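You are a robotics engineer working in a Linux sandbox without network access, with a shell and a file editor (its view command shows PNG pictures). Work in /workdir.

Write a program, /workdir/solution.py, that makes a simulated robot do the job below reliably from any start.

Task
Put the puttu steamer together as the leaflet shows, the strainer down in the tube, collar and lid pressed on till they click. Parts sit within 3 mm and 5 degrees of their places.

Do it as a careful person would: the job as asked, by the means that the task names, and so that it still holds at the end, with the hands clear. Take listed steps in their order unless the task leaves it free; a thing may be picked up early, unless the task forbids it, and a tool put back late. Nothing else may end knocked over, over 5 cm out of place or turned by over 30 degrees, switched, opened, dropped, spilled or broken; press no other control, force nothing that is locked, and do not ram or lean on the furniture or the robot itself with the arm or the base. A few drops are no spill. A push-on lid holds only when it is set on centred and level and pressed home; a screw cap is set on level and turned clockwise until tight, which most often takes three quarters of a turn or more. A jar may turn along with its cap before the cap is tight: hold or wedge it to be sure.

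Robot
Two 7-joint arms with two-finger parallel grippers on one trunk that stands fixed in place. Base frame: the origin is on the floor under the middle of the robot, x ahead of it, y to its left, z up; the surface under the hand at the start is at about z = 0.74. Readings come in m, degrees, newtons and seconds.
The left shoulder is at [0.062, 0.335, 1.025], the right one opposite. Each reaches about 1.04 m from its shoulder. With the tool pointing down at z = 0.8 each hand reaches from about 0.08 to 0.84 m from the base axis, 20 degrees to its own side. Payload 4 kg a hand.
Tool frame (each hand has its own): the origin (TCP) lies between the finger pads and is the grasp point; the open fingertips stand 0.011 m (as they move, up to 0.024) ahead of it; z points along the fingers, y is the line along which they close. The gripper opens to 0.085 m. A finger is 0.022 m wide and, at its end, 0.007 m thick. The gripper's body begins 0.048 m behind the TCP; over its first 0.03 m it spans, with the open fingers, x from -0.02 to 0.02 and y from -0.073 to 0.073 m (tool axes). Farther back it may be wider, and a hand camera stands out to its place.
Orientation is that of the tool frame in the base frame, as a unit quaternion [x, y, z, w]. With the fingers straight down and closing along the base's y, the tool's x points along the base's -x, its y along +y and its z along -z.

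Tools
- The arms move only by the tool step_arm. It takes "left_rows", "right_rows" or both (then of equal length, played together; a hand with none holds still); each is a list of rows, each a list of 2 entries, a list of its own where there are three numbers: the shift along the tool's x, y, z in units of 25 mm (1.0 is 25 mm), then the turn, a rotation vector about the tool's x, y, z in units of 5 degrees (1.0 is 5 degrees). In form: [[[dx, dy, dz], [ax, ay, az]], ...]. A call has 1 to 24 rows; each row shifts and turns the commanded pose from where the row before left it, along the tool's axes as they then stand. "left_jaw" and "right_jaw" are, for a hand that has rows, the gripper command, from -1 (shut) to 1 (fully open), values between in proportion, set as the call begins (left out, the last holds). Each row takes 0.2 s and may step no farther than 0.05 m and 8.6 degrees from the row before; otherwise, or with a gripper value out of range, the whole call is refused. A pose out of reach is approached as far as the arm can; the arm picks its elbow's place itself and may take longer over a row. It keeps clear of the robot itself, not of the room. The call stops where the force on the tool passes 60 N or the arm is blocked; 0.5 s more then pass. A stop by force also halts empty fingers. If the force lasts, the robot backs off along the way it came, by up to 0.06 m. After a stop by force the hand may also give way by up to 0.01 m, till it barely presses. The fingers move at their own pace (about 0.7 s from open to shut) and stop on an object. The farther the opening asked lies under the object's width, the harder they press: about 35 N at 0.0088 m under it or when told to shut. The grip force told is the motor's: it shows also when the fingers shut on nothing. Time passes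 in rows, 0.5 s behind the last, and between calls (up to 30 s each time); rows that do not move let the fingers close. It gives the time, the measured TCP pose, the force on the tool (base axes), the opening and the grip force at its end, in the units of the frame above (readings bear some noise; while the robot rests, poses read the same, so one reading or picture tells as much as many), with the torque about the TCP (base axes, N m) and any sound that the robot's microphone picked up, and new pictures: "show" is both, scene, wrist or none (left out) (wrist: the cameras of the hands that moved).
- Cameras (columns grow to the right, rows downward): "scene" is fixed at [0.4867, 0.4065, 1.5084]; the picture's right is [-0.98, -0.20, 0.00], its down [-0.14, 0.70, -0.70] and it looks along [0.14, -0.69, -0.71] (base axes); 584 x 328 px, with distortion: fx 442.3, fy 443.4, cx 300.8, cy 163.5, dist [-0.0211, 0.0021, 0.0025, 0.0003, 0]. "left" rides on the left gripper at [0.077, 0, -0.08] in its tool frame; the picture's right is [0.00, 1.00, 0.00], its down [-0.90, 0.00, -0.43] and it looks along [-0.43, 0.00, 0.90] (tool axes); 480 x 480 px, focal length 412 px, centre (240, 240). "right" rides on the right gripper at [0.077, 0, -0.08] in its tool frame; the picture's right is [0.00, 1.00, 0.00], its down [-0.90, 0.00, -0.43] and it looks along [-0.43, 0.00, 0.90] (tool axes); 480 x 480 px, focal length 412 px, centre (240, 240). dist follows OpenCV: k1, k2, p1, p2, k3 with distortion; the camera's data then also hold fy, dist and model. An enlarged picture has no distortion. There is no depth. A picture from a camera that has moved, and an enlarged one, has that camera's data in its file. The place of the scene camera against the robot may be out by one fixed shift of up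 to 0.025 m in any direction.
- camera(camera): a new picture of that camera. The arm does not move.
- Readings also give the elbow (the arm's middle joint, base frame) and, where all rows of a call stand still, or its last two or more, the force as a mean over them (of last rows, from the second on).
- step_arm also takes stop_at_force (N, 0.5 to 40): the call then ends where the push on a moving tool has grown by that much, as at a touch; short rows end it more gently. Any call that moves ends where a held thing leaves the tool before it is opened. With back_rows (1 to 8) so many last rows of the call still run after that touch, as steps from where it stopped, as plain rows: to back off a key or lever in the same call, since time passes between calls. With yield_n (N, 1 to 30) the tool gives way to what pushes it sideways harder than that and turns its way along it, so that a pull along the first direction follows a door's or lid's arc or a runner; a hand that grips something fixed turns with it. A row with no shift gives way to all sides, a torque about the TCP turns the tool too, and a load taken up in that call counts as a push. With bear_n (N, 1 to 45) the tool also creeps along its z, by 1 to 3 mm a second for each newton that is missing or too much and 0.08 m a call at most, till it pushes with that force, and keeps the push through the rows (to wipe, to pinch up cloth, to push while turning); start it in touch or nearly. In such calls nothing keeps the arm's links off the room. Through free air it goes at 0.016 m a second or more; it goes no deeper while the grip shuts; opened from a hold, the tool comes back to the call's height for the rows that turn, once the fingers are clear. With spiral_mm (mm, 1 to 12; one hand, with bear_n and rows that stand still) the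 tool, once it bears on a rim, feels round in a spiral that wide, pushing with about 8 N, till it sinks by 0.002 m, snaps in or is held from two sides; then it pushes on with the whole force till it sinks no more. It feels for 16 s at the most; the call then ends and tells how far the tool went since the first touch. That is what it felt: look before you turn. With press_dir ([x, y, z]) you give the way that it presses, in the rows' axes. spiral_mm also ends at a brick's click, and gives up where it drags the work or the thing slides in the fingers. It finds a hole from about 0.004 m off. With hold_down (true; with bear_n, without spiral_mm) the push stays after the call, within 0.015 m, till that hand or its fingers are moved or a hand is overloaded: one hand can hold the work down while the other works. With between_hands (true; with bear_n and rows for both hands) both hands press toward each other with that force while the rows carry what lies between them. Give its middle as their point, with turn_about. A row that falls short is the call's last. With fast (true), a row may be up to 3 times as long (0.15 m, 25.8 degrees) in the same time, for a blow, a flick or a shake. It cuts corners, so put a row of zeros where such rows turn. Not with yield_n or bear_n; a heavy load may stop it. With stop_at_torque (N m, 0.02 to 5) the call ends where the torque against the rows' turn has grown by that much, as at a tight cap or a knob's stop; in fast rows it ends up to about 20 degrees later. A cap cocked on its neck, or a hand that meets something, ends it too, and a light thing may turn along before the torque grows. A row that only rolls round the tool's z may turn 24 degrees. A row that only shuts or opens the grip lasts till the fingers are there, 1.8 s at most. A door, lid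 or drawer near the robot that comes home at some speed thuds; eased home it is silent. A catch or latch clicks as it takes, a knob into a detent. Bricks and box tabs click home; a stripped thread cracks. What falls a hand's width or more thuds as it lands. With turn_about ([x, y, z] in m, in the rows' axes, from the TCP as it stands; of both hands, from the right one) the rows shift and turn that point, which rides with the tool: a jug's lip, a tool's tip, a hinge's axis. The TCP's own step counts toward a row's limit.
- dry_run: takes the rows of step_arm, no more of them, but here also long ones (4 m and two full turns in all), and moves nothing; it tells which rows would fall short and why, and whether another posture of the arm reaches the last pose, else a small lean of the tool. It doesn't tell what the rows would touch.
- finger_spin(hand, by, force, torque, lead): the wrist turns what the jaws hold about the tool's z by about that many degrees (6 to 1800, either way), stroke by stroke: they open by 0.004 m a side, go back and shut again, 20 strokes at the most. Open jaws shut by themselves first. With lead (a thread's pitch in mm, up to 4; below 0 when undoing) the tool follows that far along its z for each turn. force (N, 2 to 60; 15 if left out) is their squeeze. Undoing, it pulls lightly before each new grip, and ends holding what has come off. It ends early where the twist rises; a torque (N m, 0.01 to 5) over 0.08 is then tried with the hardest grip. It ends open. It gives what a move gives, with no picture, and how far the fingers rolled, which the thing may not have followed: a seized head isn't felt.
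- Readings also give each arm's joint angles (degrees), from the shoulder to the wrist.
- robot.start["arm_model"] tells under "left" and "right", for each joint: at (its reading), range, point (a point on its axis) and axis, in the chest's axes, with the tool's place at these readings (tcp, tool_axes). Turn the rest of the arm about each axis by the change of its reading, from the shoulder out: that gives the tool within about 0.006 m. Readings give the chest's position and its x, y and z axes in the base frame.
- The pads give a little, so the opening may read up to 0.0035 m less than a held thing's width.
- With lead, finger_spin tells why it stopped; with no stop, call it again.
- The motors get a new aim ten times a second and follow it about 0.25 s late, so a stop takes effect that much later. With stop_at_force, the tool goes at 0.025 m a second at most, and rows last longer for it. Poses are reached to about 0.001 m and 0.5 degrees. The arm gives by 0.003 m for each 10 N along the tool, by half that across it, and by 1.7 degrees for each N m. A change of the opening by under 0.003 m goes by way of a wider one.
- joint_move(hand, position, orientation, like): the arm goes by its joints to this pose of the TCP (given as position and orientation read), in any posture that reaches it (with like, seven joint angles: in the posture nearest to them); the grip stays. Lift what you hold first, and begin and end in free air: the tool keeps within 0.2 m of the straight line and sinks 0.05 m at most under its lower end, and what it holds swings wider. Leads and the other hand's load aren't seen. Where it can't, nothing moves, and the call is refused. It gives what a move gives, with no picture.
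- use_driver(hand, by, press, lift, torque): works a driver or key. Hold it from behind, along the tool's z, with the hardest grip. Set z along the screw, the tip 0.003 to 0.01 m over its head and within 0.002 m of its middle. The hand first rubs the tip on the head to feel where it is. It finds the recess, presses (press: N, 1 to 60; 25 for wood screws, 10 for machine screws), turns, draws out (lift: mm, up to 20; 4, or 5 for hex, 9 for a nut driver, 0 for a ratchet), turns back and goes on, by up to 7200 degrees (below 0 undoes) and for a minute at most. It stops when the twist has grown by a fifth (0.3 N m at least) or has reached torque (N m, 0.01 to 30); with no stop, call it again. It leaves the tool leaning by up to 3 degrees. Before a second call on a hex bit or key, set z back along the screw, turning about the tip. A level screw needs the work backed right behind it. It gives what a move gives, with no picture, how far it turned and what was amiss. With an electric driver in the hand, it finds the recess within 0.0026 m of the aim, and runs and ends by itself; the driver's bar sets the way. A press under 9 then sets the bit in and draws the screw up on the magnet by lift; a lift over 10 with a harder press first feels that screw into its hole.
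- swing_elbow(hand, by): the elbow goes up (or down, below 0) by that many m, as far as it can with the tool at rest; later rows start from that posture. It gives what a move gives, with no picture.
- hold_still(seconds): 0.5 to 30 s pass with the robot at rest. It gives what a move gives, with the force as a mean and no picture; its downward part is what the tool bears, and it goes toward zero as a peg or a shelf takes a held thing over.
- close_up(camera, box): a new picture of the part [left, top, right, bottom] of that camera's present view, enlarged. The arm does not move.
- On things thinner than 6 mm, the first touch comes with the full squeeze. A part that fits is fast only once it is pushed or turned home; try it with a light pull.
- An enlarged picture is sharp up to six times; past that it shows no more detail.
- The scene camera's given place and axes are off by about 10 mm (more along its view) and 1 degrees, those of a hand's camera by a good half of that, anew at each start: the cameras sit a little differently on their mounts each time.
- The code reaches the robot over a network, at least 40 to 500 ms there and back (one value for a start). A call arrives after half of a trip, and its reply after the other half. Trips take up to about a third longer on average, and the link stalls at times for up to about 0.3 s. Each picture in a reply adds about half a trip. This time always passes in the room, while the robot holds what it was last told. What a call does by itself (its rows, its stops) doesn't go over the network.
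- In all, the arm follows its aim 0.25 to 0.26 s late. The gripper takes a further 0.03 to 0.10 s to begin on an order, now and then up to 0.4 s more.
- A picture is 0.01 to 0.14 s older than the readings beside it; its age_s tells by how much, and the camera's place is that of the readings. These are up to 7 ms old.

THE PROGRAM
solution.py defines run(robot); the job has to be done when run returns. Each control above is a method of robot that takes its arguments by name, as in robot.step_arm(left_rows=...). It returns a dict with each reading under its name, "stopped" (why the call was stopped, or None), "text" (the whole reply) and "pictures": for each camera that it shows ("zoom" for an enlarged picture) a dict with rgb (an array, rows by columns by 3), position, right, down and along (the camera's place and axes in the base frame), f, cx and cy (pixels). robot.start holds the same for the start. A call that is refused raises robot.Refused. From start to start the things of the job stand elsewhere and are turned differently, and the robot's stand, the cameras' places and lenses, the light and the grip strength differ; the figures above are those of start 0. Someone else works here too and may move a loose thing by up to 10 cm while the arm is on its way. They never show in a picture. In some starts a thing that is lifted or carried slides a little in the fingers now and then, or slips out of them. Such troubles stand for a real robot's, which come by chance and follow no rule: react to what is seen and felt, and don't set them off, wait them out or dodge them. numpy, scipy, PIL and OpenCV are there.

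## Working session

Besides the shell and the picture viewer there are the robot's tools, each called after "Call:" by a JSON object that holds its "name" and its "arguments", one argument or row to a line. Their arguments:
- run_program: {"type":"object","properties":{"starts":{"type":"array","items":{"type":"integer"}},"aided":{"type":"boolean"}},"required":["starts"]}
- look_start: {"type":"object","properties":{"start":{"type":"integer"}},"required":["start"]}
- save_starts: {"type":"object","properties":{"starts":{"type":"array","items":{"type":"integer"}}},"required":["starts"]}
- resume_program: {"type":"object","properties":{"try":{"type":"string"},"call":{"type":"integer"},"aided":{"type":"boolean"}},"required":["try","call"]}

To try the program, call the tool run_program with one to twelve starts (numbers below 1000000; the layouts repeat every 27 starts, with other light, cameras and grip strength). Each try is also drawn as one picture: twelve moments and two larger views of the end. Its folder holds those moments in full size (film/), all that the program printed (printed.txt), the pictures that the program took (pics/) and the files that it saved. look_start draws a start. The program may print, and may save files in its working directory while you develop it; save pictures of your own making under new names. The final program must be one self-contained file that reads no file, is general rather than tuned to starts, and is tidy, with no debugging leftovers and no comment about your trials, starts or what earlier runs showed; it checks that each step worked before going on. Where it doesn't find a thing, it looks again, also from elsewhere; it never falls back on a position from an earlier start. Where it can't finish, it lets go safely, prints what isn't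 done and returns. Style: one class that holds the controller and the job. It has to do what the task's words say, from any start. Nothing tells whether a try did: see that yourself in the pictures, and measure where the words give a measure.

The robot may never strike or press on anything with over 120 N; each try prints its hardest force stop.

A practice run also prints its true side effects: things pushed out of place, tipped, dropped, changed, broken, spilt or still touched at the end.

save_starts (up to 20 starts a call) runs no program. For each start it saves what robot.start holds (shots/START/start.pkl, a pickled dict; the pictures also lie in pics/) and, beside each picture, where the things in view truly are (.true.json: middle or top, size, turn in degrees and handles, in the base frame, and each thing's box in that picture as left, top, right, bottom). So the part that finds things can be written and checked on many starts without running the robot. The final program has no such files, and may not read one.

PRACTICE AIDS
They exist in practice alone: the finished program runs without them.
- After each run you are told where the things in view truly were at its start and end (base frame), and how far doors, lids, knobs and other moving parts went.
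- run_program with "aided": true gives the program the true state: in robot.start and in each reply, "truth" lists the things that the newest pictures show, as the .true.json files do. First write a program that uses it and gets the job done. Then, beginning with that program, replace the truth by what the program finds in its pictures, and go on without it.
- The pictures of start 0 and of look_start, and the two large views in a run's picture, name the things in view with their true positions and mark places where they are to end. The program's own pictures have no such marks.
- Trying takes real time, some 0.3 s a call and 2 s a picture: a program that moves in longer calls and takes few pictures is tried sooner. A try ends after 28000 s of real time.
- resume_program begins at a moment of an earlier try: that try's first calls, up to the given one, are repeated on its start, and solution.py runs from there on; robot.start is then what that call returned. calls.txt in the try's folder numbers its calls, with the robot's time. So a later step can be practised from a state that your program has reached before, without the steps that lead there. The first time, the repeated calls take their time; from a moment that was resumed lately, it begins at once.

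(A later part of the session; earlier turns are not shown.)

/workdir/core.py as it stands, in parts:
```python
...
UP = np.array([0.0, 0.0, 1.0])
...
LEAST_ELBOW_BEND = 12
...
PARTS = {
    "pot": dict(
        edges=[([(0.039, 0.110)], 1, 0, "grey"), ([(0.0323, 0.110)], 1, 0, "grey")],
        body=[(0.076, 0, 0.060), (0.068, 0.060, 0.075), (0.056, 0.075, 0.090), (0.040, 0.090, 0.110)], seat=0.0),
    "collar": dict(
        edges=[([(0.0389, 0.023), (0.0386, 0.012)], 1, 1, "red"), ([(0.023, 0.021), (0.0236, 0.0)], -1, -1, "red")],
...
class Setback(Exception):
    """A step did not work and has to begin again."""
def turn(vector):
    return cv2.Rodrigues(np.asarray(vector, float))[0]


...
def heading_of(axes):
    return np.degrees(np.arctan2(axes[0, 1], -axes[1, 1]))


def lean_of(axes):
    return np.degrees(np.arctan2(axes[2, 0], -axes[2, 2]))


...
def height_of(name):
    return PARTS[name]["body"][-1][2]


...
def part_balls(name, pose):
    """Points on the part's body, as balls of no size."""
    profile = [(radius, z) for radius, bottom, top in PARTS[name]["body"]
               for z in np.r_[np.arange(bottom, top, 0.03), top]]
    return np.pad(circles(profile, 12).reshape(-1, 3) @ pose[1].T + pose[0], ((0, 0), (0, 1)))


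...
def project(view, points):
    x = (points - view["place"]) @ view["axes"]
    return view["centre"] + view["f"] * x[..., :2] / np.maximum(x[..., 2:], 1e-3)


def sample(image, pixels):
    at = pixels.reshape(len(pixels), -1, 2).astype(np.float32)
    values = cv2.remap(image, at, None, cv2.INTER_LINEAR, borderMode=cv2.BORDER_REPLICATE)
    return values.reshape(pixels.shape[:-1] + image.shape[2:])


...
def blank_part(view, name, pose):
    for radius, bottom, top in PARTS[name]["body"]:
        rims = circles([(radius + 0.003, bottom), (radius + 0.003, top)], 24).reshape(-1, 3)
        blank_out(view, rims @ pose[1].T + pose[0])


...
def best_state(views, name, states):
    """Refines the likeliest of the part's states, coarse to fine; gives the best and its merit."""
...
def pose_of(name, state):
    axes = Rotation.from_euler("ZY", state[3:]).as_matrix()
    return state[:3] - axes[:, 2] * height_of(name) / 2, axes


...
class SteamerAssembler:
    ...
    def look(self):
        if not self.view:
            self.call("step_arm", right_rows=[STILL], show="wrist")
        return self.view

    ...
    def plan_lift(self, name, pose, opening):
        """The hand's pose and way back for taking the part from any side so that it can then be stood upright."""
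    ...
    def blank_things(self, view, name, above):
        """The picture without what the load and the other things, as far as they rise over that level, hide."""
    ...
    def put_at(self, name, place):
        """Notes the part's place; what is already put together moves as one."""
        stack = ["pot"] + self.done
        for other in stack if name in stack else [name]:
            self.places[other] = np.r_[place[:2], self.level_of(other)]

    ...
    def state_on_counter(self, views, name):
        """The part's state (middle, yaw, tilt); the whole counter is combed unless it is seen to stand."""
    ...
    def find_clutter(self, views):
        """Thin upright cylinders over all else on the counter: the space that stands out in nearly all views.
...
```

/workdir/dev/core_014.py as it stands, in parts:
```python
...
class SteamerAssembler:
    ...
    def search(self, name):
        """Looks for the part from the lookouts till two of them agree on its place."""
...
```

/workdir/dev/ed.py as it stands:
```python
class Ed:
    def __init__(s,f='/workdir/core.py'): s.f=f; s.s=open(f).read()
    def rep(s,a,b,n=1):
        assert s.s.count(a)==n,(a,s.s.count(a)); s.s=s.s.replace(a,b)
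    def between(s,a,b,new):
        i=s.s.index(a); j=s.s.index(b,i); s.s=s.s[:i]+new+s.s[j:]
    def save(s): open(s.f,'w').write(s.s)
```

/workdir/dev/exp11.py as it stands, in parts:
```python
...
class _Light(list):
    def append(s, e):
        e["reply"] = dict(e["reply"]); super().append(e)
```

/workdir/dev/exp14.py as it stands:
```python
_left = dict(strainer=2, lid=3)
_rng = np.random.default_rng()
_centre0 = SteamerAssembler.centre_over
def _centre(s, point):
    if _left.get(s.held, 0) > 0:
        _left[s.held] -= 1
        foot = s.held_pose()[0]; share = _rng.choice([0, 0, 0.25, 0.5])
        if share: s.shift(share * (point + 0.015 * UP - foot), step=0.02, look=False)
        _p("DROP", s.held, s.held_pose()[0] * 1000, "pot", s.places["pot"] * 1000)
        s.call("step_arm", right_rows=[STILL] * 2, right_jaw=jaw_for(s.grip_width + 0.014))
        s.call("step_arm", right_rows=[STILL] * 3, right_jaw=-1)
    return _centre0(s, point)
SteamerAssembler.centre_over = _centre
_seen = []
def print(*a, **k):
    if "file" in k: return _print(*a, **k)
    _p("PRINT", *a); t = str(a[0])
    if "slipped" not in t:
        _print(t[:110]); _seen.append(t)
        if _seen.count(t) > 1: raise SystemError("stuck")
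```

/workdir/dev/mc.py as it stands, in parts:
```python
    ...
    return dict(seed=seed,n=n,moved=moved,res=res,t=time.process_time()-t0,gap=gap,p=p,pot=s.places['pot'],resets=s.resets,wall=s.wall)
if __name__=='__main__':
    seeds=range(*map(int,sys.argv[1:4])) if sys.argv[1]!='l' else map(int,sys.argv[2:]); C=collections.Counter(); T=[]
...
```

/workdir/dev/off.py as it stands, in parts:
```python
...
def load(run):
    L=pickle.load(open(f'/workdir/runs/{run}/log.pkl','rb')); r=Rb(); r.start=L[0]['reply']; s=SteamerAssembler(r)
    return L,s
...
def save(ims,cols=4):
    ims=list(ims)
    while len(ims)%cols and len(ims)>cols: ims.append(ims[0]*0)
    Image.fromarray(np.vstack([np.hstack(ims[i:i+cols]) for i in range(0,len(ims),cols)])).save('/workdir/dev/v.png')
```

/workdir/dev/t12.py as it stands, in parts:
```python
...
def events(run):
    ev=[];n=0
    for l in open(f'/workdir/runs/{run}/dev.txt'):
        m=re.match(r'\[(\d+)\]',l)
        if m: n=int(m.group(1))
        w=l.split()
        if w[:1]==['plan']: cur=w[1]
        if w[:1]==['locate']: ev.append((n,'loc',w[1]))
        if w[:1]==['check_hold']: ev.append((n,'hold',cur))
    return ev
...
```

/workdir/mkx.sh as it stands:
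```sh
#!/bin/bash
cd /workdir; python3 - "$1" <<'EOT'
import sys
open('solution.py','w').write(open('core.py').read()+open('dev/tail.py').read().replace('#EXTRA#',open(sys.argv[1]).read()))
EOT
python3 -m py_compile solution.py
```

```bash
cd /workdir/dev; sed -n 190,222p ../runs/054_start23/dev.txt | grep -v "^\[" | cut -c1-150; cat > t67.py <<'EOT'
from off import *
L,s=load('054_start23')
for i in range(82,103):
    r=L[i]['reply']; a=Rotation.from_quat(r['right_orientation']).as_matrix()
    print(i,L[i]['tag'],np.round(r['right_joint angles']).astype(int),r['right_elbow'][1],np.round(r['right_position'],2),f'h{heading_of(a):.0f} l{lean_of(a):.0f}')
EOT
python3 t67.py | sed 's/  */ /g'
```

```text
     search_counter strainer yaw 197 clutter 796 foot [541.9 -42.  764.8] tilt 99.0 | err [ 0.4 -0.9 -0.7] tt 99 (8.4s)
     plan_lift strainer [473.6 -63.3 768.3] heading 17 lean 50 back [0. 0. 1.] (1.1s)
     route [ 698  -40 1064] [ 543 -151 1064] [ 474  -63 1064] [474 -63 853] 
     travel q=[ 71.  40.  34. 140.  -8. -38. -26.] elbow y -0.0768 
     best_state strainer 1 1 [483.2 -60.5 755.3] [197.3  99. ] 0.56
     plan_landing [ 413.5 -342.1  812.7] heading 15 lean -45 tilt 4 
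     route [ 471  -62 1093] [ 442 -202 1093] [ 414 -342  973] [ 414 -342  853] 
     travel q=[174. -53. 164.  80.  17.  94.   1.] elbow y -0.3455 
     route [ 415 -342 1004] [ 457 -296 1100] [ 500 -250 1100] [ 500 -250 1100] 
     plan strainer heading -30 lean 10 slant 0 set 18 
     route [ 500 -251 1098] [ 451 -299 1098] [ 402 -346 1098] [ 402 -346  958] 
82 step [ 71 40 34 140 -8 -39 -26] -0.0757 [ 0.48 -0.06 0.85] h17 l50
83 step [ 71 40 34 140 -8 -38 -26] -0.0768 [ 0.48 -0.06 0.85] h17 l50
84 step [ 68 57 28 140 -11 -53 -33] -0.004 [ 0.47 -0.06 0.77] h17 l50
85 step [ 68 57 28 140 -11 -53 -33] -0.004 [ 0.47 -0.06 0.77] h17 l50
86 step [ 71 42 33 141 -9 -41 -27] -0.0621 [ 0.47 -0.06 0.84] h17 l50
87 step [136 14 112 116 -13 28 -1] -0.246 [ 0.47 -0.08 1.09] h17 l42
88 step [155 -36 121 80 24 101 -18] -0.4228 [ 0.43 -0.27 1.03] h16 l-21
89 swin [165 -29 143 80 15 98 -6] -0.3652 [ 0.43 -0.27 1.03] h16 l-21
90 step [163 -58 143 80 28 99 -12] -0.4165 [ 0.41 -0.34 0.85] h15 l-45
91 swin [174 -53 164 80 17 94 1] -0.3455 [ 0.42 -0.34 0.85] h15 l-45
92 step [174 -53 164 80 17 94 1] -0.3455 [ 0.41 -0.34 0.85] h15 l-45
93 step [162 -63 142 81 32 96 -15] -0.4283 [ 0.41 -0.34 0.81] h15 l-45
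94 swin [171 -58 159 80 21 91 -4] -0.3689 [ 0.41 -0.34 0.81] h15 l-45
95 step [171 -58 159 80 21 91 -4] -0.3689 [ 0.41 -0.34 0.81] h15 l-45
96 step [162 -54 140 78 27 105 -12] -0.4173 [ 0.41 -0.34 0.91] h15 l-45
97 swin [173 -49 163 78 17 101 1] -0.3526 [ 0.41 -0.34 0.91] h15 l-45
98 step [157 -23 136 74 16 97 -14] -0.3765 [ 0.47 -0.28 1.1 ] h5 l-8
99 step [149 -9 133 91 12 68 -18] -0.3468 [ 0.5 -0.25 1.1 ] h0 l15
100 join [47 8 42 91 -4 67 -6] -0.2879 [ 0.5 -0.25 1.1 ] h0 l15
101 step [ 44 1 44 116 5 54 -33] -0.3264 [ 0.4 -0.35 1. ] h-30 l10
102 step [ 42 5 44 121 2 47 -30] -0.3069 [ 0.4 -0.35 0.96] h-30 l10
```

```bash
cd /workdir/dev; cat > e71.py <<'EOT'
from ed import Ed
e=Ed()
e.rep('LEAST_ELBOW_BEND = 12\n','LEAST_ELBOW_BEND = 12\nLEAST_WRIST_BEND = -63\n')
e.rep('self.limits[3, 0] = LEAST_ELBOW_BEND','self.limits[[3, 5], 0] = LEAST_ELBOW_BEND, LEAST_WRIST_BEND')
e.rep('''    def held_pose(self):''','''    def look_closer(self, name, state):
        """The part's state by the present picture; one that is mostly hidden from here is taken to have stayed."""
        view = self.blank_things(self.look(), name, self.counter + 0.04)
        closer, merit = best_state([view], name, state[None])
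        if merit > 0.18:
            return closer
        if sample(view["free"], project(view, part_balls(name, pose_of(name, state))[:, :3])).mean() < 0.5:
            return state
        raise Setback(f"the {name} does not lie where it was seen")

    def held_pose(self):''')
e.rep('''            closer, merit = best_state([self.blank_things(self.look(), name, self.counter + 0.04)], name, state[None])
            off, state = closer[:3] - state[:3], closer
            if merit < 0.18 or np.linalg.norm(off) < 0.006:
                break
        if merit < 0.18:
            raise Setback(f"the {name} does not lie where it was seen")
''','''            closer = self.look_closer(name, state)
            off, state = closer[:3] - state[:3], closer
            if np.linalg.norm(off) < 0.006:
                break
''')
e.save()
EOT
python3 e71.py; cat > t70.py <<'EOT'
from off import *
import re,time
def setup(run,line):
    T=open(f'/workdir/runs/{run}/dev.txt').read().split('\n'); L,s=load(run)
    m=re.search(r'mount \[([^\]]*)\] \[([^\]]*)\] counter (\S+) wall (\S+) handle (\S+)','\n'.join(T))
    s.mount_error=np.r_[np.array(m[1].split(),float)/1000,np.radians(eval(m[2]))]; s.counter=float(m[3]); s.wall=float(m[4]); s.handle=turn(np.radians(float(m[5]))*UP)[:,0]
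    last=max(int(l[1:l.index(']')]) for l in T[:line] if l.startswith('['))
    tr=L[last]['truth']; s.done=['collar','tube']; s.places={'pot':np.r_[tr['tube']['centre'][:2],s.counter],'lid':np.r_[tr['lid']['centre'][:2],s.counter]}; s.put_at('pot',s.places['pot'])
    idx=[i for i in range(last+1) if L[i]['pic'] is not None][-11:]
    return L,s,idx,tr
if __name__=='__main__':
    L,s,idx,tr=setup('054_start7',303); view(s,L,136)
    print(s.look_closer('strainer',np.r_[.4475,.0101,.7553,np.radians([198,99])]))
    PARTS['strainer']['rests']=[(99,.016),(66,.048),(50,.058),(34,.065)]
    for run,line in (('054_start9',196),('054_start23',308)):
        L,s,idx,tr=setup(run,line)
        V=[]
        for i in idx: V.append(s.blank_things(view(s,L,i),'strainer',s.counter))
        b0=core.best_state
        def bs(*a):
            r=b0(*a); print('merit',r[1]); return r
        core.best_state=bs; t0=time.process_time()
        st=s.state_on_counter(V,'strainer'); core.best_state=b0
        print(st[:3]*1000,np.degrees(st[3:]),tr['strainer']['centre'],tr['strainer']['tilt'],time.process_time()-t0)
        for v in V: blank_part(v,'strainer',pose_of('strainer',st))
        s.clutter=s.find_clutter(V); r=s.plan_lift('strainer',pose_of('strainer',st),0.0294)
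        print(r and (r[0][0],heading_of(r[0][1]),lean_of(r[0][1]),r[1]))
EOT
OMP_NUM_THREADS=1 timeout 550 python3 t70.py
```

```text
[0.45 0.01 0.76 3.46 1.73]
merit 0.3654550609762064
[ 530.6 -122.3  798. ] [299.19  50.  ] [0.531, -0.123, 0.798] 50 33.005110197
(array([ 0.52, -0.09,  0.79]), np.float64(-60.81013426109502), np.float64(15.000000000000014), array([-0.13,  0.23,  0.97]))
merit 0.5480126338568878
[ 591.9 -263.   787.7] [75.7 66. ] [0.592, -0.263, 0.789] 64 23.902398349000002
(array([ 0.59, -0.29,  0.79]), np.float64(84.1428804835722), np.float64(-3.640740608758275), array([0., 0., 1.]))
```

```bash
cd /workdir/dev; cat > e72.py <<'EOT'
from ed import Ed
e=Ed()
e.rep('''# rests: (tilt, height of its middle) for each way that it can lie; settles: the tilt from which it falls back upright
''','''# rests: (tilt, height of its middle) for each way that it can lie; propped: the same for leaning on the pot
# settles: the tilt from which it falls back upright
''')
e.rep('''        rests=[(99, 0.016)], settles=8, across=(0.0054, [0.08, 0.06, 0.04, 0.025], 0.05)),''','''        rests=[(99, 0.016)], propped=[(76, 0.039), (64, 0.049), (52, 0.057), (40, 0.063), (28, 0.066)],
        settles=8, across=(0.0054, [0.08, 0.06, 0.04, 0.025], 0.05)),''')
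e.rep('''        rests = [(0, height_of(name) / 2)] + PARTS[name]["rests"]
        states = [(x, y, self.counter + height, yaw, np.radians(tilt)) for tilt, height in rests
                  for yaw in np.radians(range(0, 360 if tilt % 180 else 1, 12)) for x, y in places]
''','''        rests = [(0, height_of(name) / 2)] + PARTS[name]["rests"]
        states = [(x, y, self.counter + height, yaw, np.radians(tilt)) for tilt, height in rests
                  for yaw in np.radians(range(0, 360 if tilt % 180 else 1, 12)) for x, y in places]
        states += [(*place, self.counter + height, np.arctan2(way[1], way[0]) + aside, np.radians(tilt))
                   for place, way in zip(places, self.places["pot"][:2] - places) if 0.07 < np.linalg.norm(way) < 0.14
                   for tilt, height in PARTS[name].get("propped", []) for aside in np.radians(range(-60, 61, 12))]
''')
e.save()
EOT
python3 e72.py; sed -i "/PARTS\['strainer'\]\['rests'\]/d" t70.py; OMP_NUM_THREADS=1 timeout 550 python3 t70.py; sed 's/strainer=2, lid=3/strainer=3/; s/\[0, 0, 0.25, 0.5\]/[0.45, 0.5, 0.55, 0.6]/' exp14.py > exp15.py; cat >> exp15.py <<'EOT'
STEPS = ["collar", "tube", "strainer"]
SteamerAssembler.settle = lambda s: None
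EOT
cd ..; ./mkx.sh dev/exp15.py
```

```text
[0.45 0.01 0.76 3.46 1.73]
merit 0.3457809339699139
[ 531.2 -123.5  797. ] [-60.73  52.  ] [0.531, -0.123, 0.798] 50 11.024710971000001
(array([ 0.52, -0.1 ,  0.79]), np.float64(-60.73227224579196), np.float64(15.000000000000014), array([-0.13,  0.23,  0.97]))
merit 0.5815655555110261
[ 591.9 -263.6  788.7] [75.43 64.  ] [0.592, -0.263, 0.789] 64 9.165093726999999
(array([ 0.59, -0.3 ,  0.79]), np.float64(84.51930021958016), np.float64(1.4388330352227992), array([0., 0., 1.]))
```

```bash
cd /workdir && ls && wc -l core.py solution.py && ls runs | tail -8 && cat dev/exp15.py
```

```text
__pycache__
core.py
dev
mk.sh
mkx.sh
pics
runs
shots
solution.py
start0
  1404 core.py
  1510 solution.py
  2914 total
054_start14
054_start17
054_start2
054_start20
054_start23
054_start4
054_start7
054_start9
_left = dict(strainer=3)
_rng = np.random.default_rng()
_centre0 = SteamerAssembler.centre_over
def _centre(s, point):
    if _left.get(s.held, 0) > 0:
        _left[s.held] -= 1
        foot = s.held_pose()[0]; share = _rng.choice([0.45, 0.5, 0.55, 0.6])
        if share: s.shift(share * (point + 0.015 * UP - foot), step=0.02, look=False)
        _p("DROP", s.held, s.held_pose()[0] * 1000, "pot", s.places["pot"] * 1000)
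        s.call("step_arm", right_rows=[STILL] * 2, right_jaw=jaw_for(s.grip_width + 0.014))
        s.call("step_arm", right_rows=[STILL] * 3, right_jaw=-1)
    return _centre0(s, point)
SteamerAssembler.centre_over = _centre
_seen = []
def print(*a, **k):
    if "file" in k: return _print(*a, **k)
    _p("PRINT", *a); t = str(a[0])
    if "slipped" not in t:
        _print(t[:110]); _seen.append(t)
        if _seen.count(t) > 1: raise SystemError("stuck")
STEPS = ["collar", "tube", "strainer"]
SteamerAssembler.settle = lambda s: None
```

```bash
cd /workdir && sed -n 1,480p core.py
```

```text
"""Puts a puttu steamer together: collar on the pot, tube in the collar, strainer in the tube, lid on top.

The right arm works alone and is guided by its hand camera. All parts are round, so each is found by
fitting its circular edges. A pose is a pair (position, axes) in the base frame; a part's position is
the middle of its foot. Lengths are in metres.
"""
from itertools import product

import cv2
import numpy as np
from scipy.spatial.distance import cdist
from scipy.spatial.transform import Rotation

UP = np.array([0.0, 0.0, 1.0])
LEVEL = np.eye(3)
STILL = [[0, 0, 0], [0, 0, 0]]
FULL_OPENING = 0.085
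CAMERA_PLACE = np.array([0.077, 0.0, -0.08])
CAMERA_AXES = Rotation.from_euler("ZX", [90, -25.55], degrees=True).as_matrix()
MIDDLE = np.array([0.50, -0.25, 1.10])
MIDDLE_POSE = MIDDLE, Rotation.from_euler("ZYZ", [0, 165, 180], degrees=True).as_matrix()
LEFT_REST = np.array([0.48, 0.36, 1.08])
EASY_POSTURE = [45, 10, 45, 90, -6, 68, 0]
LEAST_ELBOW_BEND = 12
LEAST_WRIST_BEND = -63
ELBOW_ROOM = 0.105
LOOKOUTS = [((0.50, -0.28, 1.10), 0, 15), ((0.56, -0.08, 1.10), 50, 28), ((0.64, -0.30, 1.08), -45, 28),
            ((0.45, -0.15, 1.08), -80, 5), ((0.42, -0.33, 1.10), -20, 8), ((0.44, -0.02, 1.10), 20, 15),
            ((0.66, 0.08, 1.06), 30, 35), ((0.68, -0.14, 1.10), 0, 32), ((0.55, -0.36, 1.10), -30, 25),
            ((0.71, -0.33, 1.06), 15, 38), ((0.70, -0.04, 1.06), -30, 42)]
LEAST_VIEWS = 4

# edges: (profile as (radius, height) points, +1 outline or -1 hole, +1 brighter or -1 darker inside, channel)
# body: the cylinders (radius, bottom, top) that make up the part
# on, seat: what carries it and how high over the counter its foot then is
# width, tips, opening: how wide it is where the pads take it, the fingertips' height there and their opening before
# span: the opening that puts both fingertips on its top; leans: how far the hand may lean while it sets the part in
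# swings: whether it can tip in the pads
# rests: (tilt, height of its middle) for each way that it can lie; propped: the same for leaning on the pot
# settles: the tilt from which it falls back upright
# across: (width, heights along its axis, slant of the pads to that axis as a sine) for taking it from any side
PARTS = {
    "pot": dict(
        edges=[([(0.039, 0.110)], 1, 0, "grey"), ([(0.0323, 0.110)], 1, 0, "grey")],
        body=[(0.076, 0, 0.060), (0.068, 0.060, 0.075), (0.056, 0.075, 0.090), (0.040, 0.090, 0.110)], seat=0.0),
    "collar": dict(
        edges=[([(0.0389, 0.023), (0.0386, 0.012)], 1, 1, "red"), ([(0.023, 0.021), (0.0236, 0.0)], -1, -1, "red")],
        body=[(0.032, 0, 0.012), (0.039, 0.012, 0.024)], on="pot", seat=0.098, clicks=True,
        width=0.078, tips=0.013, opening=0.085, span=0.055, leans=55, swings=True,
        rests=[(180, 0.012), (90, 0.039)], settles=75, across=(0.078, [0.018], 0.05)),
    "tube": dict(
        edges=[([(0.029, 0.155)], 1, 1, "grey"), ([(0.0272, 0.155)], 1, -1, "grey")],
        body=[(0.023, 0, 0.018), (0.029, 0.018, 0.155)], on="collar", seat=0.1045, clicks=False,
        width=0.058, tips=0.128, opening=0.080, span=0.049, leans=45, swings=False,
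        rests=[(90, 0.029)], settles=4, across=(0.058, [0.135, 0.11, 0.085, 0.06, 0.035], 0.05)),
    "strainer": dict(
        edges=[([(0.0252, 0.0026)], 1, 1, "grey"), ([(0.0068, 0.1196), (0.0068, 0.107)], 1, 0, "grey")],
        body=[(0.025, 0, 0.003), (0.0027, 0.003, 0.106), (0.007, 0.106, 0.122)], on="tube", seat=0.126, clicks=False,
        width=0.014, tips=0.108, opening=0.045, span=0.0, leans=20, swings=True,
        rests=[(99, 0.016)], propped=[(76, 0.039), (64, 0.049), (52, 0.057), (40, 0.063), (28, 0.066)],
        settles=8, across=(0.0054, [0.08, 0.06, 0.04, 0.025], 0.05)),
    "lid": dict(
        edges=[([(0.0302, 0.015), (0.0318, 0.001)], 1, 0, "grey"), ([(0.0112, 0.036), (0.0112, 0.027)], 1, -1, "grey")],
        body=[(0.0315, 0, 0.015), (0.011, 0.026, 0.039)], on="tube", seat=0.2455, clicks=True,
        width=0.022, tips=0.023, opening=0.050, span=0.0, leans=55, swings=True,
        rests=[(133, 0.020), (180, 0.0195)], settles=50, across=(0.062, [0.007], 1)),
}
STEPS = ["collar", "tube", "strainer", "lid"]
ATTEMPTS = 10
LIGHT_PUSH = 3


class Setback(Exception):
    """A step did not work and has to begin again."""


def turn(vector):
    return cv2.Rodrigues(np.asarray(vector, float))[0]


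def turn_between(a, b):
    return Rotation.from_matrix(b @ a.T).as_rotvec()


def hand_axes(heading, lean):
    """The tool's axes with the camera on top and the fingers leaning from straight down toward the heading."""
    return Rotation.from_euler("ZYZ", [heading, 180 - lean, 180], degrees=True).as_matrix()


def heading_of(axes):
    return np.degrees(np.arctan2(axes[0, 1], -axes[1, 1]))


def lean_of(axes):
    return np.degrees(np.arctan2(axes[2, 0], -axes[2, 2]))


def tilt_of(axes):
    return np.degrees(np.arccos(np.clip(axes[2, 2], -1, 1)))


def height_of(name):
    return PARTS[name]["body"][-1][2]


def fingertip(opening):
    """How far the fingertips stand ahead of the TCP."""
    return np.sqrt(0.057 ** 2 - max(opening / 2 - 0.005, 0) ** 2) - 0.033


def jaw_for(opening):
    return float(np.clip(2 * opening / FULL_OPENING - 1, -1, 1))


def hand_balls(opening):
    """Balls (x, y, z, radius) in the tool frame that together cover the hand and wrist."""
    balls = [(0, 0, -0.09, 0.044), (0, 0, -0.14, 0.047), (0, 0, -0.20, 0.048), (0, 0, -0.26, 0.048),
             (0.083, 0, -0.09, 0.022), (-0.045, 0, -0.095, 0.026)]
    for side in (-1, 1):
        balls += [(x, side * (opening / 2 + 0.004), fingertip(opening) - back, 0.0065)
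                  for x in (-0.0055, 0.0055) for back in (0.0055, 0.018)]
        balls += [(0, side * (opening / 2 + 0.011), -0.025, 0.016), (0, side * (0.03 + opening / 4), -0.06, 0.023),
                  (0.06, side * 0.025, -0.145, 0.028)]
    return np.array(balls)


def part_balls(name, pose):
    """Points on the part's body, as balls of no size."""
    profile = [(radius, z) for radius, bottom, top in PARTS[name]["body"]
               for z in np.r_[np.arange(bottom, top, 0.03), top]]
    return np.pad(circles(profile, 12).reshape(-1, 3) @ pose[1].T + pose[0], ((0, 0), (0, 1)))


def cylinders(name, foot):
    """The upright part as cylinders (x, y, radius, bottom, top)."""
    return [(foot[0], foot[1], radius, foot[2] + bottom, foot[2] + top) for radius, bottom, top in PARTS[name]["body"]]


def distances(points, things, farthest=0.1):
    """How far each point is from the nearest of the upright cylinders; below zero within one."""
    low, high = points.min(0) - farthest, points.max(0) + farthest
    middle, radius, top = things[:, :2], things[:, 2:3], things[:, 4]
    things = things[(top > low[2]) & ((middle + radius > low[:2]) & (middle - radius < high[:2])).all(1)]
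    side = cdist(points[:, :2], things[:, :2]) - things[:, 2]
    over = np.maximum(points[:, 2:] - things[:, 4], things[:, 3] - points[:, 2:])
    return np.where((side > 0) & (over > 0), np.hypot(side, over), np.maximum(side, over)).min(1, initial=farthest)


def seen_from(frame, pose):
    return frame[1].T @ (pose[0] - frame[0]), frame[1].T @ pose[1]


def touch_pose(point, axes, opening):
    """The hand's pose that has the fingertips on the vertical through the point, their lower edge at its height."""
    return point + 0.011 * abs(axes[2, 0]) * UP - axes[:, 2] * fingertip(opening), axes


def pinch_pose(point, axes, width):
    """The hand's pose that has the pads on the vertical through the point, their lower edge at its height."""
    return touch_pose(point, axes, width)[0] + 0.008 * axes[:, 2] * (1, 1, 0), axes


def grasp_pose(name, foot, axes):
    return pinch_pose(foot + PARTS[name]["tips"] * UP, axes, PARTS[name]["width"])


def straight_path(start, goals, step):
    poses = [start]
    for position, axes in goals:
        p0, axes0 = poses[-1]
        spin = turn_between(axes0, axes)
        n = int(max(np.linalg.norm(position - p0) / step, np.degrees(np.linalg.norm(spin)) / 8)) + 1
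        poses += [(p0 + (position - p0) * k / n, turn(spin * k / n) @ axes0) for k in range(1, n + 1)]
    return poses


def ways_between(start, goal):
    """Yields gaps to keep and waypoints to try: first ways over the top, then ways that rise round the sides."""
    halfway = ((start[0] + goal[0]) / 2, turn(turn_between(start[1], goal[1]) / 2) @ start[1])
    ahead = turn(-np.radians(heading_of(goal[1])) * UP) @ goal[1]
    detours = [halfway, ((halfway[0] + MIDDLE) / 2, halfway[1]), (MIDDLE, ahead), MIDDLE_POSE]
    levels = max(start[0][2], goal[0][2]) + np.arange(0, 0.25, 0.04)
    upright = sorted(product((1, 0.5, 0), repeat=2), key=sum, reverse=True)
    for gap, z, (lift, drop), (place, axes) in product((0.025, 0.01), levels, upright, detours):
        yield gap, [(start[0] + lift * (z - start[0][2]) * UP, start[1]), (np.r_[place[:2], z], axes),
                    (goal[0] + drop * (z - goal[0][2]) * UP, goal[1]), goal]
    random = np.random.default_rng(0)
    for gap in np.linspace(0.025, 0.008, 1000):
        steps = random.uniform((-0.15, -0.15, 0), (0.04, 0.15, 0.1), (3, 3)) * random.uniform(0.1, 1, (3, 1))
        out, aside, back = steps + np.outer(0.6 * np.hypot(*steps[:, :2].T), UP)
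        nudged = start[0] + np.r_[random.uniform(-0.03, 0.03, 2), 0]
        yield gap, [(nudged, start[1]), (nudged + out, start[1]), (halfway[0] + (out + back) / 2 + aside, halfway[1]),
                    (goal[0] + back, goal[1]), goal]


def rows_along(poses):
    return [[(a0.T @ (p1 - p0) / 0.025).tolist(), (np.degrees(a0.T @ turn_between(a0, a1)) / 5).tolist()]
            for (p0, a0), (p1, a1) in zip(poses, poses[1:])]


def project(view, points):
    x = (points - view["place"]) @ view["axes"]
    return view["centre"] + view["f"] * x[..., :2] / np.maximum(x[..., 2:], 1e-3)


def sample(image, pixels):
    at = pixels.reshape(len(pixels), -1, 2).astype(np.float32)
    values = cv2.remap(image, at, None, cv2.INTER_LINEAR, borderMode=cv2.BORDER_REPLICATE)
    return values.reshape(pixels.shape[:-1] + image.shape[2:])


def slope_across(image, pixels, direction):
    return (sample(image, pixels - 0.75 * direction) - sample(image, pixels + 0.75 * direction)) / 1.5


def edge_merit(image, pixels, normals, polarity):
    """Near 1 where an edge with that normal lies within a pixel, near 0 or below elsewhere."""
    normals = normals[..., None, :]
    line = pixels[..., None, :] + np.array([[-0.8], [0], [0.8]]) * normals
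    across, along = slope_across(image, line, normals), slope_across(image, line, normals[..., ::-1] * (1, -1))
    if polarity:
        across = (across * polarity).clip(0)
    return ((across ** 2 - 2 * along ** 2) / (across ** 2 + along ** 2 + 4)).max(-1)


def blank_out(view, points):
    """Marks the picture as hidden behind the convex thing with these corners."""
    hull = cv2.convexHull(project(view, points).clip(-5000, 5000).round().astype(np.int32))
    view["free"] = cv2.fillConvexPoly(view["free"].copy(), hull, 0)


def blank_part(view, name, pose):
    for radius, bottom, top in PARTS[name]["body"]:
        rims = circles([(radius + 0.003, bottom), (radius + 0.003, top)], 24).reshape(-1, 3)
        blank_out(view, rims @ pose[1].T + pose[0])


def circles(profile, count):
    angle = np.linspace(0, 2 * np.pi, count, endpoint=False)
    return np.array([np.column_stack([r * np.cos(angle), r * np.sin(angle), np.full(count, z)]) for r, z in profile])


def outline(view, edge, pose):
    """The points of an edge in the part's frame, their pixels and their outward normals in the picture."""
    profile, side = edge[:2]
    local = circles(profile, int(np.clip(profile[0][0] * 3000, 32, 96)))
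    pixels = project(view, local @ pose[1].T + pose[0])
    normals = (np.roll(pixels[0], -1, 0) - np.roll(pixels[0], 1, 0))[:, ::-1] * (1, -1)
    normals /= np.linalg.norm(normals, axis=1, keepdims=True).clip(1e-9)
    normals *= np.sign(((pixels[0] - pixels[0].mean(0)) * normals).sum())
    outermost = np.argmax(side * (pixels * normals).sum(2), 0), np.arange(len(normals))
    return local[outermost], pixels[outermost], normals


def trace(view, name, pose, reach):
    """Looks for the part's edges within reach pixels of where the pose puts them."""
    found = []
    for edge in PARTS[name]["edges"]:
        local, pixels, normals = outline(view, edge, pose)
        shifts = np.arange(-reach - 0.5, reach + 0.51, 0.5)
        slope = slope_across(view[edge[3]], pixels[:, None] + shifts[:, None] * normals[:, None], normals[:, None])
        slope = slope * edge[2] if edge[2] else abs(slope)
        left, mid, right = slope[:, :-2], slope[:, 1:-1], slope[:, 2:]
        merit = np.sqrt(mid.clip(0)) * (1 - 0.6 * (shifts[1:-1] / (reach + 0.5)) ** 2)
        merit *= (mid >= left) & (mid > right) & (mid > 1.5)
        best = np.arange(len(pixels)), merit.argmax(1)
        shift = shifts[1:-1][best[1]] + 0.25 * (left - right)[best] / np.minimum((left - 2 * mid + right)[best], -1e-6)
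        good = (merit[best] > 0) & (sample(view["free"], pixels) > 0)
        found.append((local[good], (pixels + shift[:, None] * normals)[good], normals[good]))
    return [np.concatenate(column) for column in zip(*found)]


def misfit(view, traced, pose):
    """The traced edges' distances from the model in pixels, their change per shift of a point, and the points."""
    local, pixels, normals = traced
    points = local @ pose[1].T + pose[0]
    x = (points - view["place"]) @ view["axes"]
    change = np.column_stack([normals, -(normals * x[:, :2]).sum(1) / x[:, 2]]) * view["f"] / x[:, 2:]
    return ((pixels - project(view, points)) * normals).sum(1), change @ view["axes"].T, points


def fit(view, name, pose, off=0.004, rise=0.001, tilt=1e-4):
    """Fits the part to the picture; off, rise and tilt are how far its place, height and axis may be wrong."""
    prior = 1 / np.array([0.02, 0.02, rise, tilt, tilt, 1e-4]) ** 2
    pivot = PARTS[name]["edges"][0][0][0][1] * UP
    widest = max(off * view["f"] / np.linalg.norm(pose[0] + pivot - view["place"]), 5)
    moved = np.zeros(6)
    for reach in np.round(2 * np.maximum(widest * 0.65 ** np.arange(np.log(widest) / 0.43 + 1), 1.5)) / 2:
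        traced = trace(view, name, pose, reach)
        for _ in range(3):
            distance, change, points = misfit(view, traced, pose)
            centre = pose[0] + pose[1] @ pivot
            jacobian = np.c_[change, np.cross(points - centre, change)]
            weighted = jacobian.T / (1 + (distance / (0.35 * reach)) ** 2) ** 2
            step = np.linalg.solve(weighted @ jacobian + np.diag(prior), weighted @ distance - prior * moved)
            moved += step
            axes = turn(step[3:]) @ pose[1]
            pose = (centre + step[:3] - axes @ pivot, axes)
    merits, shown = [], []
    for edge in PARTS[name]["edges"]:
        _, pixels, normals = outline(view, edge, pose)
        seen = sample(view["free"], pixels) > 0
        merits.append(edge_merit(view[edge[3]], pixels, normals, edge[2])[seen].mean() if seen.sum() > 5 else 0.0)
        shown.append(seen.mean())
    return dict(name=name, view=view, pose=pose, traced=traced, merits=np.array(merits), shown=np.array(shown))


def ring_places(view, name, level, near, within, count):
    """The likeliest places of the upright part whose foot is at the given level, from its widest edges."""
    edges = PARTS[name]["edges"]
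    radius, height = np.mean(edges[0][0], 0)
    radii = [radius] + [e[0][0][0] for e in edges[1:] if abs(e[0][0][1] - height) < 0.005]
    cell = max((view["place"][2] - level - height) / view["f"], 0.0005)
    span = int((within + radius) / cell) + 6
    to_world = np.array([[cell, 0, near[0] - span * cell], [0, cell, near[1] - span * cell], [0, 0, level + height]])
    lens = np.array([[view["f"], 0, view["centre"][0]], [0, view["f"], view["centre"][1]], [0, 0, 1]])
    warp = lens @ view["axes"].T @ (to_world - np.outer(view["place"], UP))
    flat, free = (cv2.warpPerspective(image, warp, (2 * span + 1,) * 2, flags=cv2.INTER_LINEAR | cv2.WARP_INVERSE_MAP)
                  for image in (view[edges[0][3]], view["free"]))
    flat, free = cv2.GaussianBlur(flat, (0, 0), 0.6), cv2.erode(free, None).astype(np.float32)
    gx, gy = cv2.Sobel(flat, -1, 1, 0) / 8, cv2.Sobel(flat, -1, 0, 1) / 8
    weight = free / (gx ** 2 + gy ** 2 + 4)
    k = np.arange(-int(radius / cell) - 4, int(radius / cell) + 5)
    offset = k + 1j * k[:, None]
    ring = sum(np.exp(-0.5 * (abs(offset) - r / cell) ** 2) for r in radii)
    doubled = ring * np.exp(2j * np.angle(offset))
    pairs = [((gx ** 2 - gy ** 2) * weight, doubled.real), (2 * gx * gy * weight, doubled.imag), (free, ring)]
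    cosine, sine, cover = (cv2.filter2D(field, -1, kernel.astype(np.float32), borderType=cv2.BORDER_CONSTANT)
                           for field, kernel in pairs)
    score = (cosine + sine) / np.maximum(cover, 0.6 * ring.sum())
    score *= cv2.circle(np.zeros_like(score), (span, span), int(within / cell), 1, -1)
    places = []
    for _ in range(count):
        _, best, _, spot = cv2.minMaxLoc(score)
        if best > 0.25:
            places.append(to_world @ (*spot, 1) - height * UP)
        cv2.circle(score, spot, int(0.006 / cell), 0, -1)
    return places


def is_steel(found):
    view, (foot, axes) = found["view"], found["pose"]
    radius, height = PARTS[found["name"]]["edges"][0][0][0]
    pixels = project(view, circles([(0.9 * radius, height)], 48)[0] @ axes.T + foot)
    red, _, blue = sample(view["rgb"], pixels).T
    return np.median((red - blue) / (red + 10)) < 0.3


def sightings(view, name, level, near, within, count=4):
    """The fits of the upright part that the picture bears out, the best first."""
    places = ring_places(view, name, level, near, within, count) + [np.r_[near[:2], level]]
    fits = [fit(view, name, (place, LEVEL), off=0.003) for place in places]
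    fits = [f for f in fits if f["merits"][0] > 0.55 and f["merits"][1] > 0.4 and f["shown"].min() > 0.45
            and (name == "collar" or is_steel(f))]
    return sorted(fits, key=lambda f: -f["merits"].sum())


def edge_field(view, name, blur):
    """At each pixel the direction of the edges round it, as a vector of twice their angle, and the pixel's weight."""
    image = view[PARTS[name]["edges"][0][3]]
    gx, gy = cv2.Sobel(image, -1, 1, 0) / 8, cv2.Sobel(image, -1, 0, 1) / 8
    field = np.dstack([gy ** 2 - gx ** 2, -2 * gx * gy]) * (view["free"] / (gx ** 2 + gy ** 2 + 9))[..., None]
    weight = np.maximum(view["free"], np.pad(np.full(np.subtract(image.shape, 8), 0.3), 4))
    return np.dstack([cv2.GaussianBlur(field, (0, 0), blur) * view["free"][..., None], weight]).astype(np.float32)


def wire_frame(name, gap):
    """Rows (point, direction, end that must face the camera) along the part's flanks and rims, seen from its +y."""
    rows = []
    for radius, bottom, top in PARTS[name]["body"]:
        rows += [(x, 0, z, 0, 0, 1, 0) for x in (-radius, radius) for z in np.arange(bottom + gap / 2, top, gap)]
        rows += [(x, y, z, -y, x, 0, end * (y < 0)) for z, end in ((bottom, -1), (top, 1))
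                 for x, y, _ in circles([(radius, 0)], int(6.3 * radius / gap) + 1)[0]]
    return (np.array(rows) - (0, 0, height_of(name) / 2, 0, 0, 0, 0)).astype(np.float32)


def wire_match(view, field, name, wire, states):
    """For each state (middle, yaw, tilt) of the part, the shares of its wire frame on edges and in view."""
    yaw, tilt = states[:, 3:].T
    middle = ((states[:, :3] - view["place"]) @ view["axes"]).astype(np.float32)
    axis = np.column_stack([np.sin(tilt) * np.cos(yaw), np.sin(tilt) * np.sin(yaw), np.cos(tilt)])
    axis = (axis @ view["axes"]).astype(np.float32)
    side = np.cross(axis, middle)
    side /= np.linalg.norm(side, axis=1, keepdims=True).clip(1e-6)
    frame = np.stack([side, np.cross(axis, side), axis], 2)
    points, along = frame @ wire[:, :3].T + middle[..., None], frame @ wire[:, 3:6].T
    rays = points[:, :2] / points[:, 2:].clip(1e-3)
    dx, dy = (along[:, :2] - rays * along[:, 2:]).transpose(1, 0, 2)
    cosine, sine, weight = sample(field, view["centre"] + view["f"] * rays.transpose(0, 2, 1)).transpose(2, 0, 1)
    match = (cosine * (dx ** 2 - dy ** 2) + sine * 2 * dx * dy) / (dx ** 2 + dy ** 2 + 1e-12)
    _, sight_y, sight_z = np.einsum("nij,ni->jn", frame, -middle)[..., None]
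    radius, bottom, top = max(PARTS[name]["body"])
    half = height_of(name) / 2
    to_widest = (wire[:, 2].clip(bottom - half, top - half) - wire[:, 2]) / (sight_z + 1e-9)
    hidden = (to_widest > 1e-4) & (np.hypot(wire[:, 0], wire[:, 1] + to_widest * sight_y) < radius)
    visible = (wire[:, 6] * sight_z >= 0) & ~hidden
    return (np.array([match, weight]) * visible).sum(2) / visible.sum(1)


def best_state(views, name, states):
    """Refines the likeliest of the part's states, coarse to fine; gives the best and its merit."""
    nudges = np.array(list(product((0, -0.01, 0.01), (0, -0.01, 0.01), [0], (0, -0.21, 0.21), [0])))
    for size, keep in ((1, 500), (0.5, 200), (0.25, 40), (0.12, 20), (0.06, 1)):
        fields = [edge_field(view, name, max(4 * size, 0.7)) for view in views]
        wire = wire_frame(name, 0.012 if size > 0.4 else 0.005)
        tries = states[:, None] + size * nudges[:1 if len(states) > 500 else None]
        match, shown = np.hstack([sum(wire_match(view, field, name, wire, batch) for view, field in zip(views, fields))
                                  for batch in np.array_split(tries.reshape(-1, 5), tries.size // 20000 + 1)])
        merits = (match / np.maximum(shown, min(1.5, 0.6 * len(views)))).reshape(len(states), -1)
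        best = np.argsort(-merits.max(1))[:keep]
        states = tries[best, merits[best].argmax(1)]
    return states[0], merits.max()


def pose_of(name, state):
    axes = Rotation.from_euler("ZY", state[3:]).as_matrix()
    return state[:3] - axes[:, 2] * height_of(name) / 2, axes


def stands_out(view):
    """Where the picture is much brighter or more coloured than the counter."""
    bright, dull = cv2.blur(view["rgb"].max(2), (3, 3)), cv2.blur(view["rgb"].min(2), (3, 3))
    return ((bright > 1.8 * np.percentile(bright, 35)) | (bright - dull > 0.25 * (bright + 10))).astype(np.uint8)


def wide_faces(mask):
    cores = cv2.distanceTransform(mask, cv2.DIST_L2, 5) > 46
    return mask * (cv2.distanceTransform(1 - cores.astype(np.uint8), cv2.DIST_L2, 5) < 85)


def without_strangers(view, wall_foot):
    """The picture without what can't be a part: brass, and wide bright faces such as the leaflet's and the wall's.

    The wall is judged apart, so that a part which touches it is not taken for a piece of it.
    """
    red, green, blue = cv2.blur(view["rgb"], (3, 3)).transpose(2, 0, 1)
    brass = cv2.morphologyEx((green - blue > 0.2 * (red + 30)).astype(np.uint8), cv2.MORPH_OPEN, np.ones((5, 5)))
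    bright = cv2.morphologyEx(stands_out(view), cv2.MORPH_CLOSE, np.ones((15, 15)))
    bright *= cv2.dilate(view["free"], np.ones((9, 9)))
    normal = np.cross((1, 0, 0), wall_foot - view["place"]) @ view["axes"]
    on_wall = (np.indices(bright.shape[::-1]).T - view["centre"]) @ normal[:2] + view["f"] * normal[2] < 0
    faces = wide_faces(bright * on_wall) | wide_faces(bright * ~on_wall)
    return dict(view, free=view["free"] * (1 - cv2.dilate(brass | faces, np.ones((9, 9)))))


class SteamerAssembler:
    def __init__(self, robot):
        self.robot = robot
        self.now = robot.start
        model = robot.start["arm_model"]["right"]
        chest, chest_axes = np.array(robot.start["chest position"]), np.array(robot.start["chest axes"])
        self.model_angles, self.limits = np.array(model["at"]), np.array(model["range"], float)
        self.limits[[3, 5], 0] = LEAST_ELBOW_BEND, LEAST_WRIST_BEND
        self.pivots, self.hinges = np.array(model["point"]) @ chest_axes + chest, np.array(model["axis"]) @ chest_axes
        self.model_pose = (np.array(model["tcp"]) @ chest_axes + chest,
                           Rotation.from_matrix((np.array(model["tool_axes"]) @ chest_axes).T).as_matrix())
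        self.mount_error = np.zeros(6)
        self.sag = np.zeros(3)
        self.counter = 0.74
        self.wall = self.pivots[1, 1] - 0.165
        self.handle = None
        self.view = None
        self.places = {}
        self.sighted = {}
        self.sighted_before = []
        self.clutter = []
        self.held = None
        self.grip_width = 0
        self.in_hand = None
        self.clicks = 0
        self.done = []

    # ---- moving ----

    def call(self, control, **arguments):
        """Works a control and takes in its readings, sounds and picture; returns why it was stopped, if it was."""
        try:
            self.now = getattr(self.robot, control)(**arguments)
        except self.robot.Refused as refusal:
            raise Setback(f"{control} was refused: {refusal}") from refusal
```

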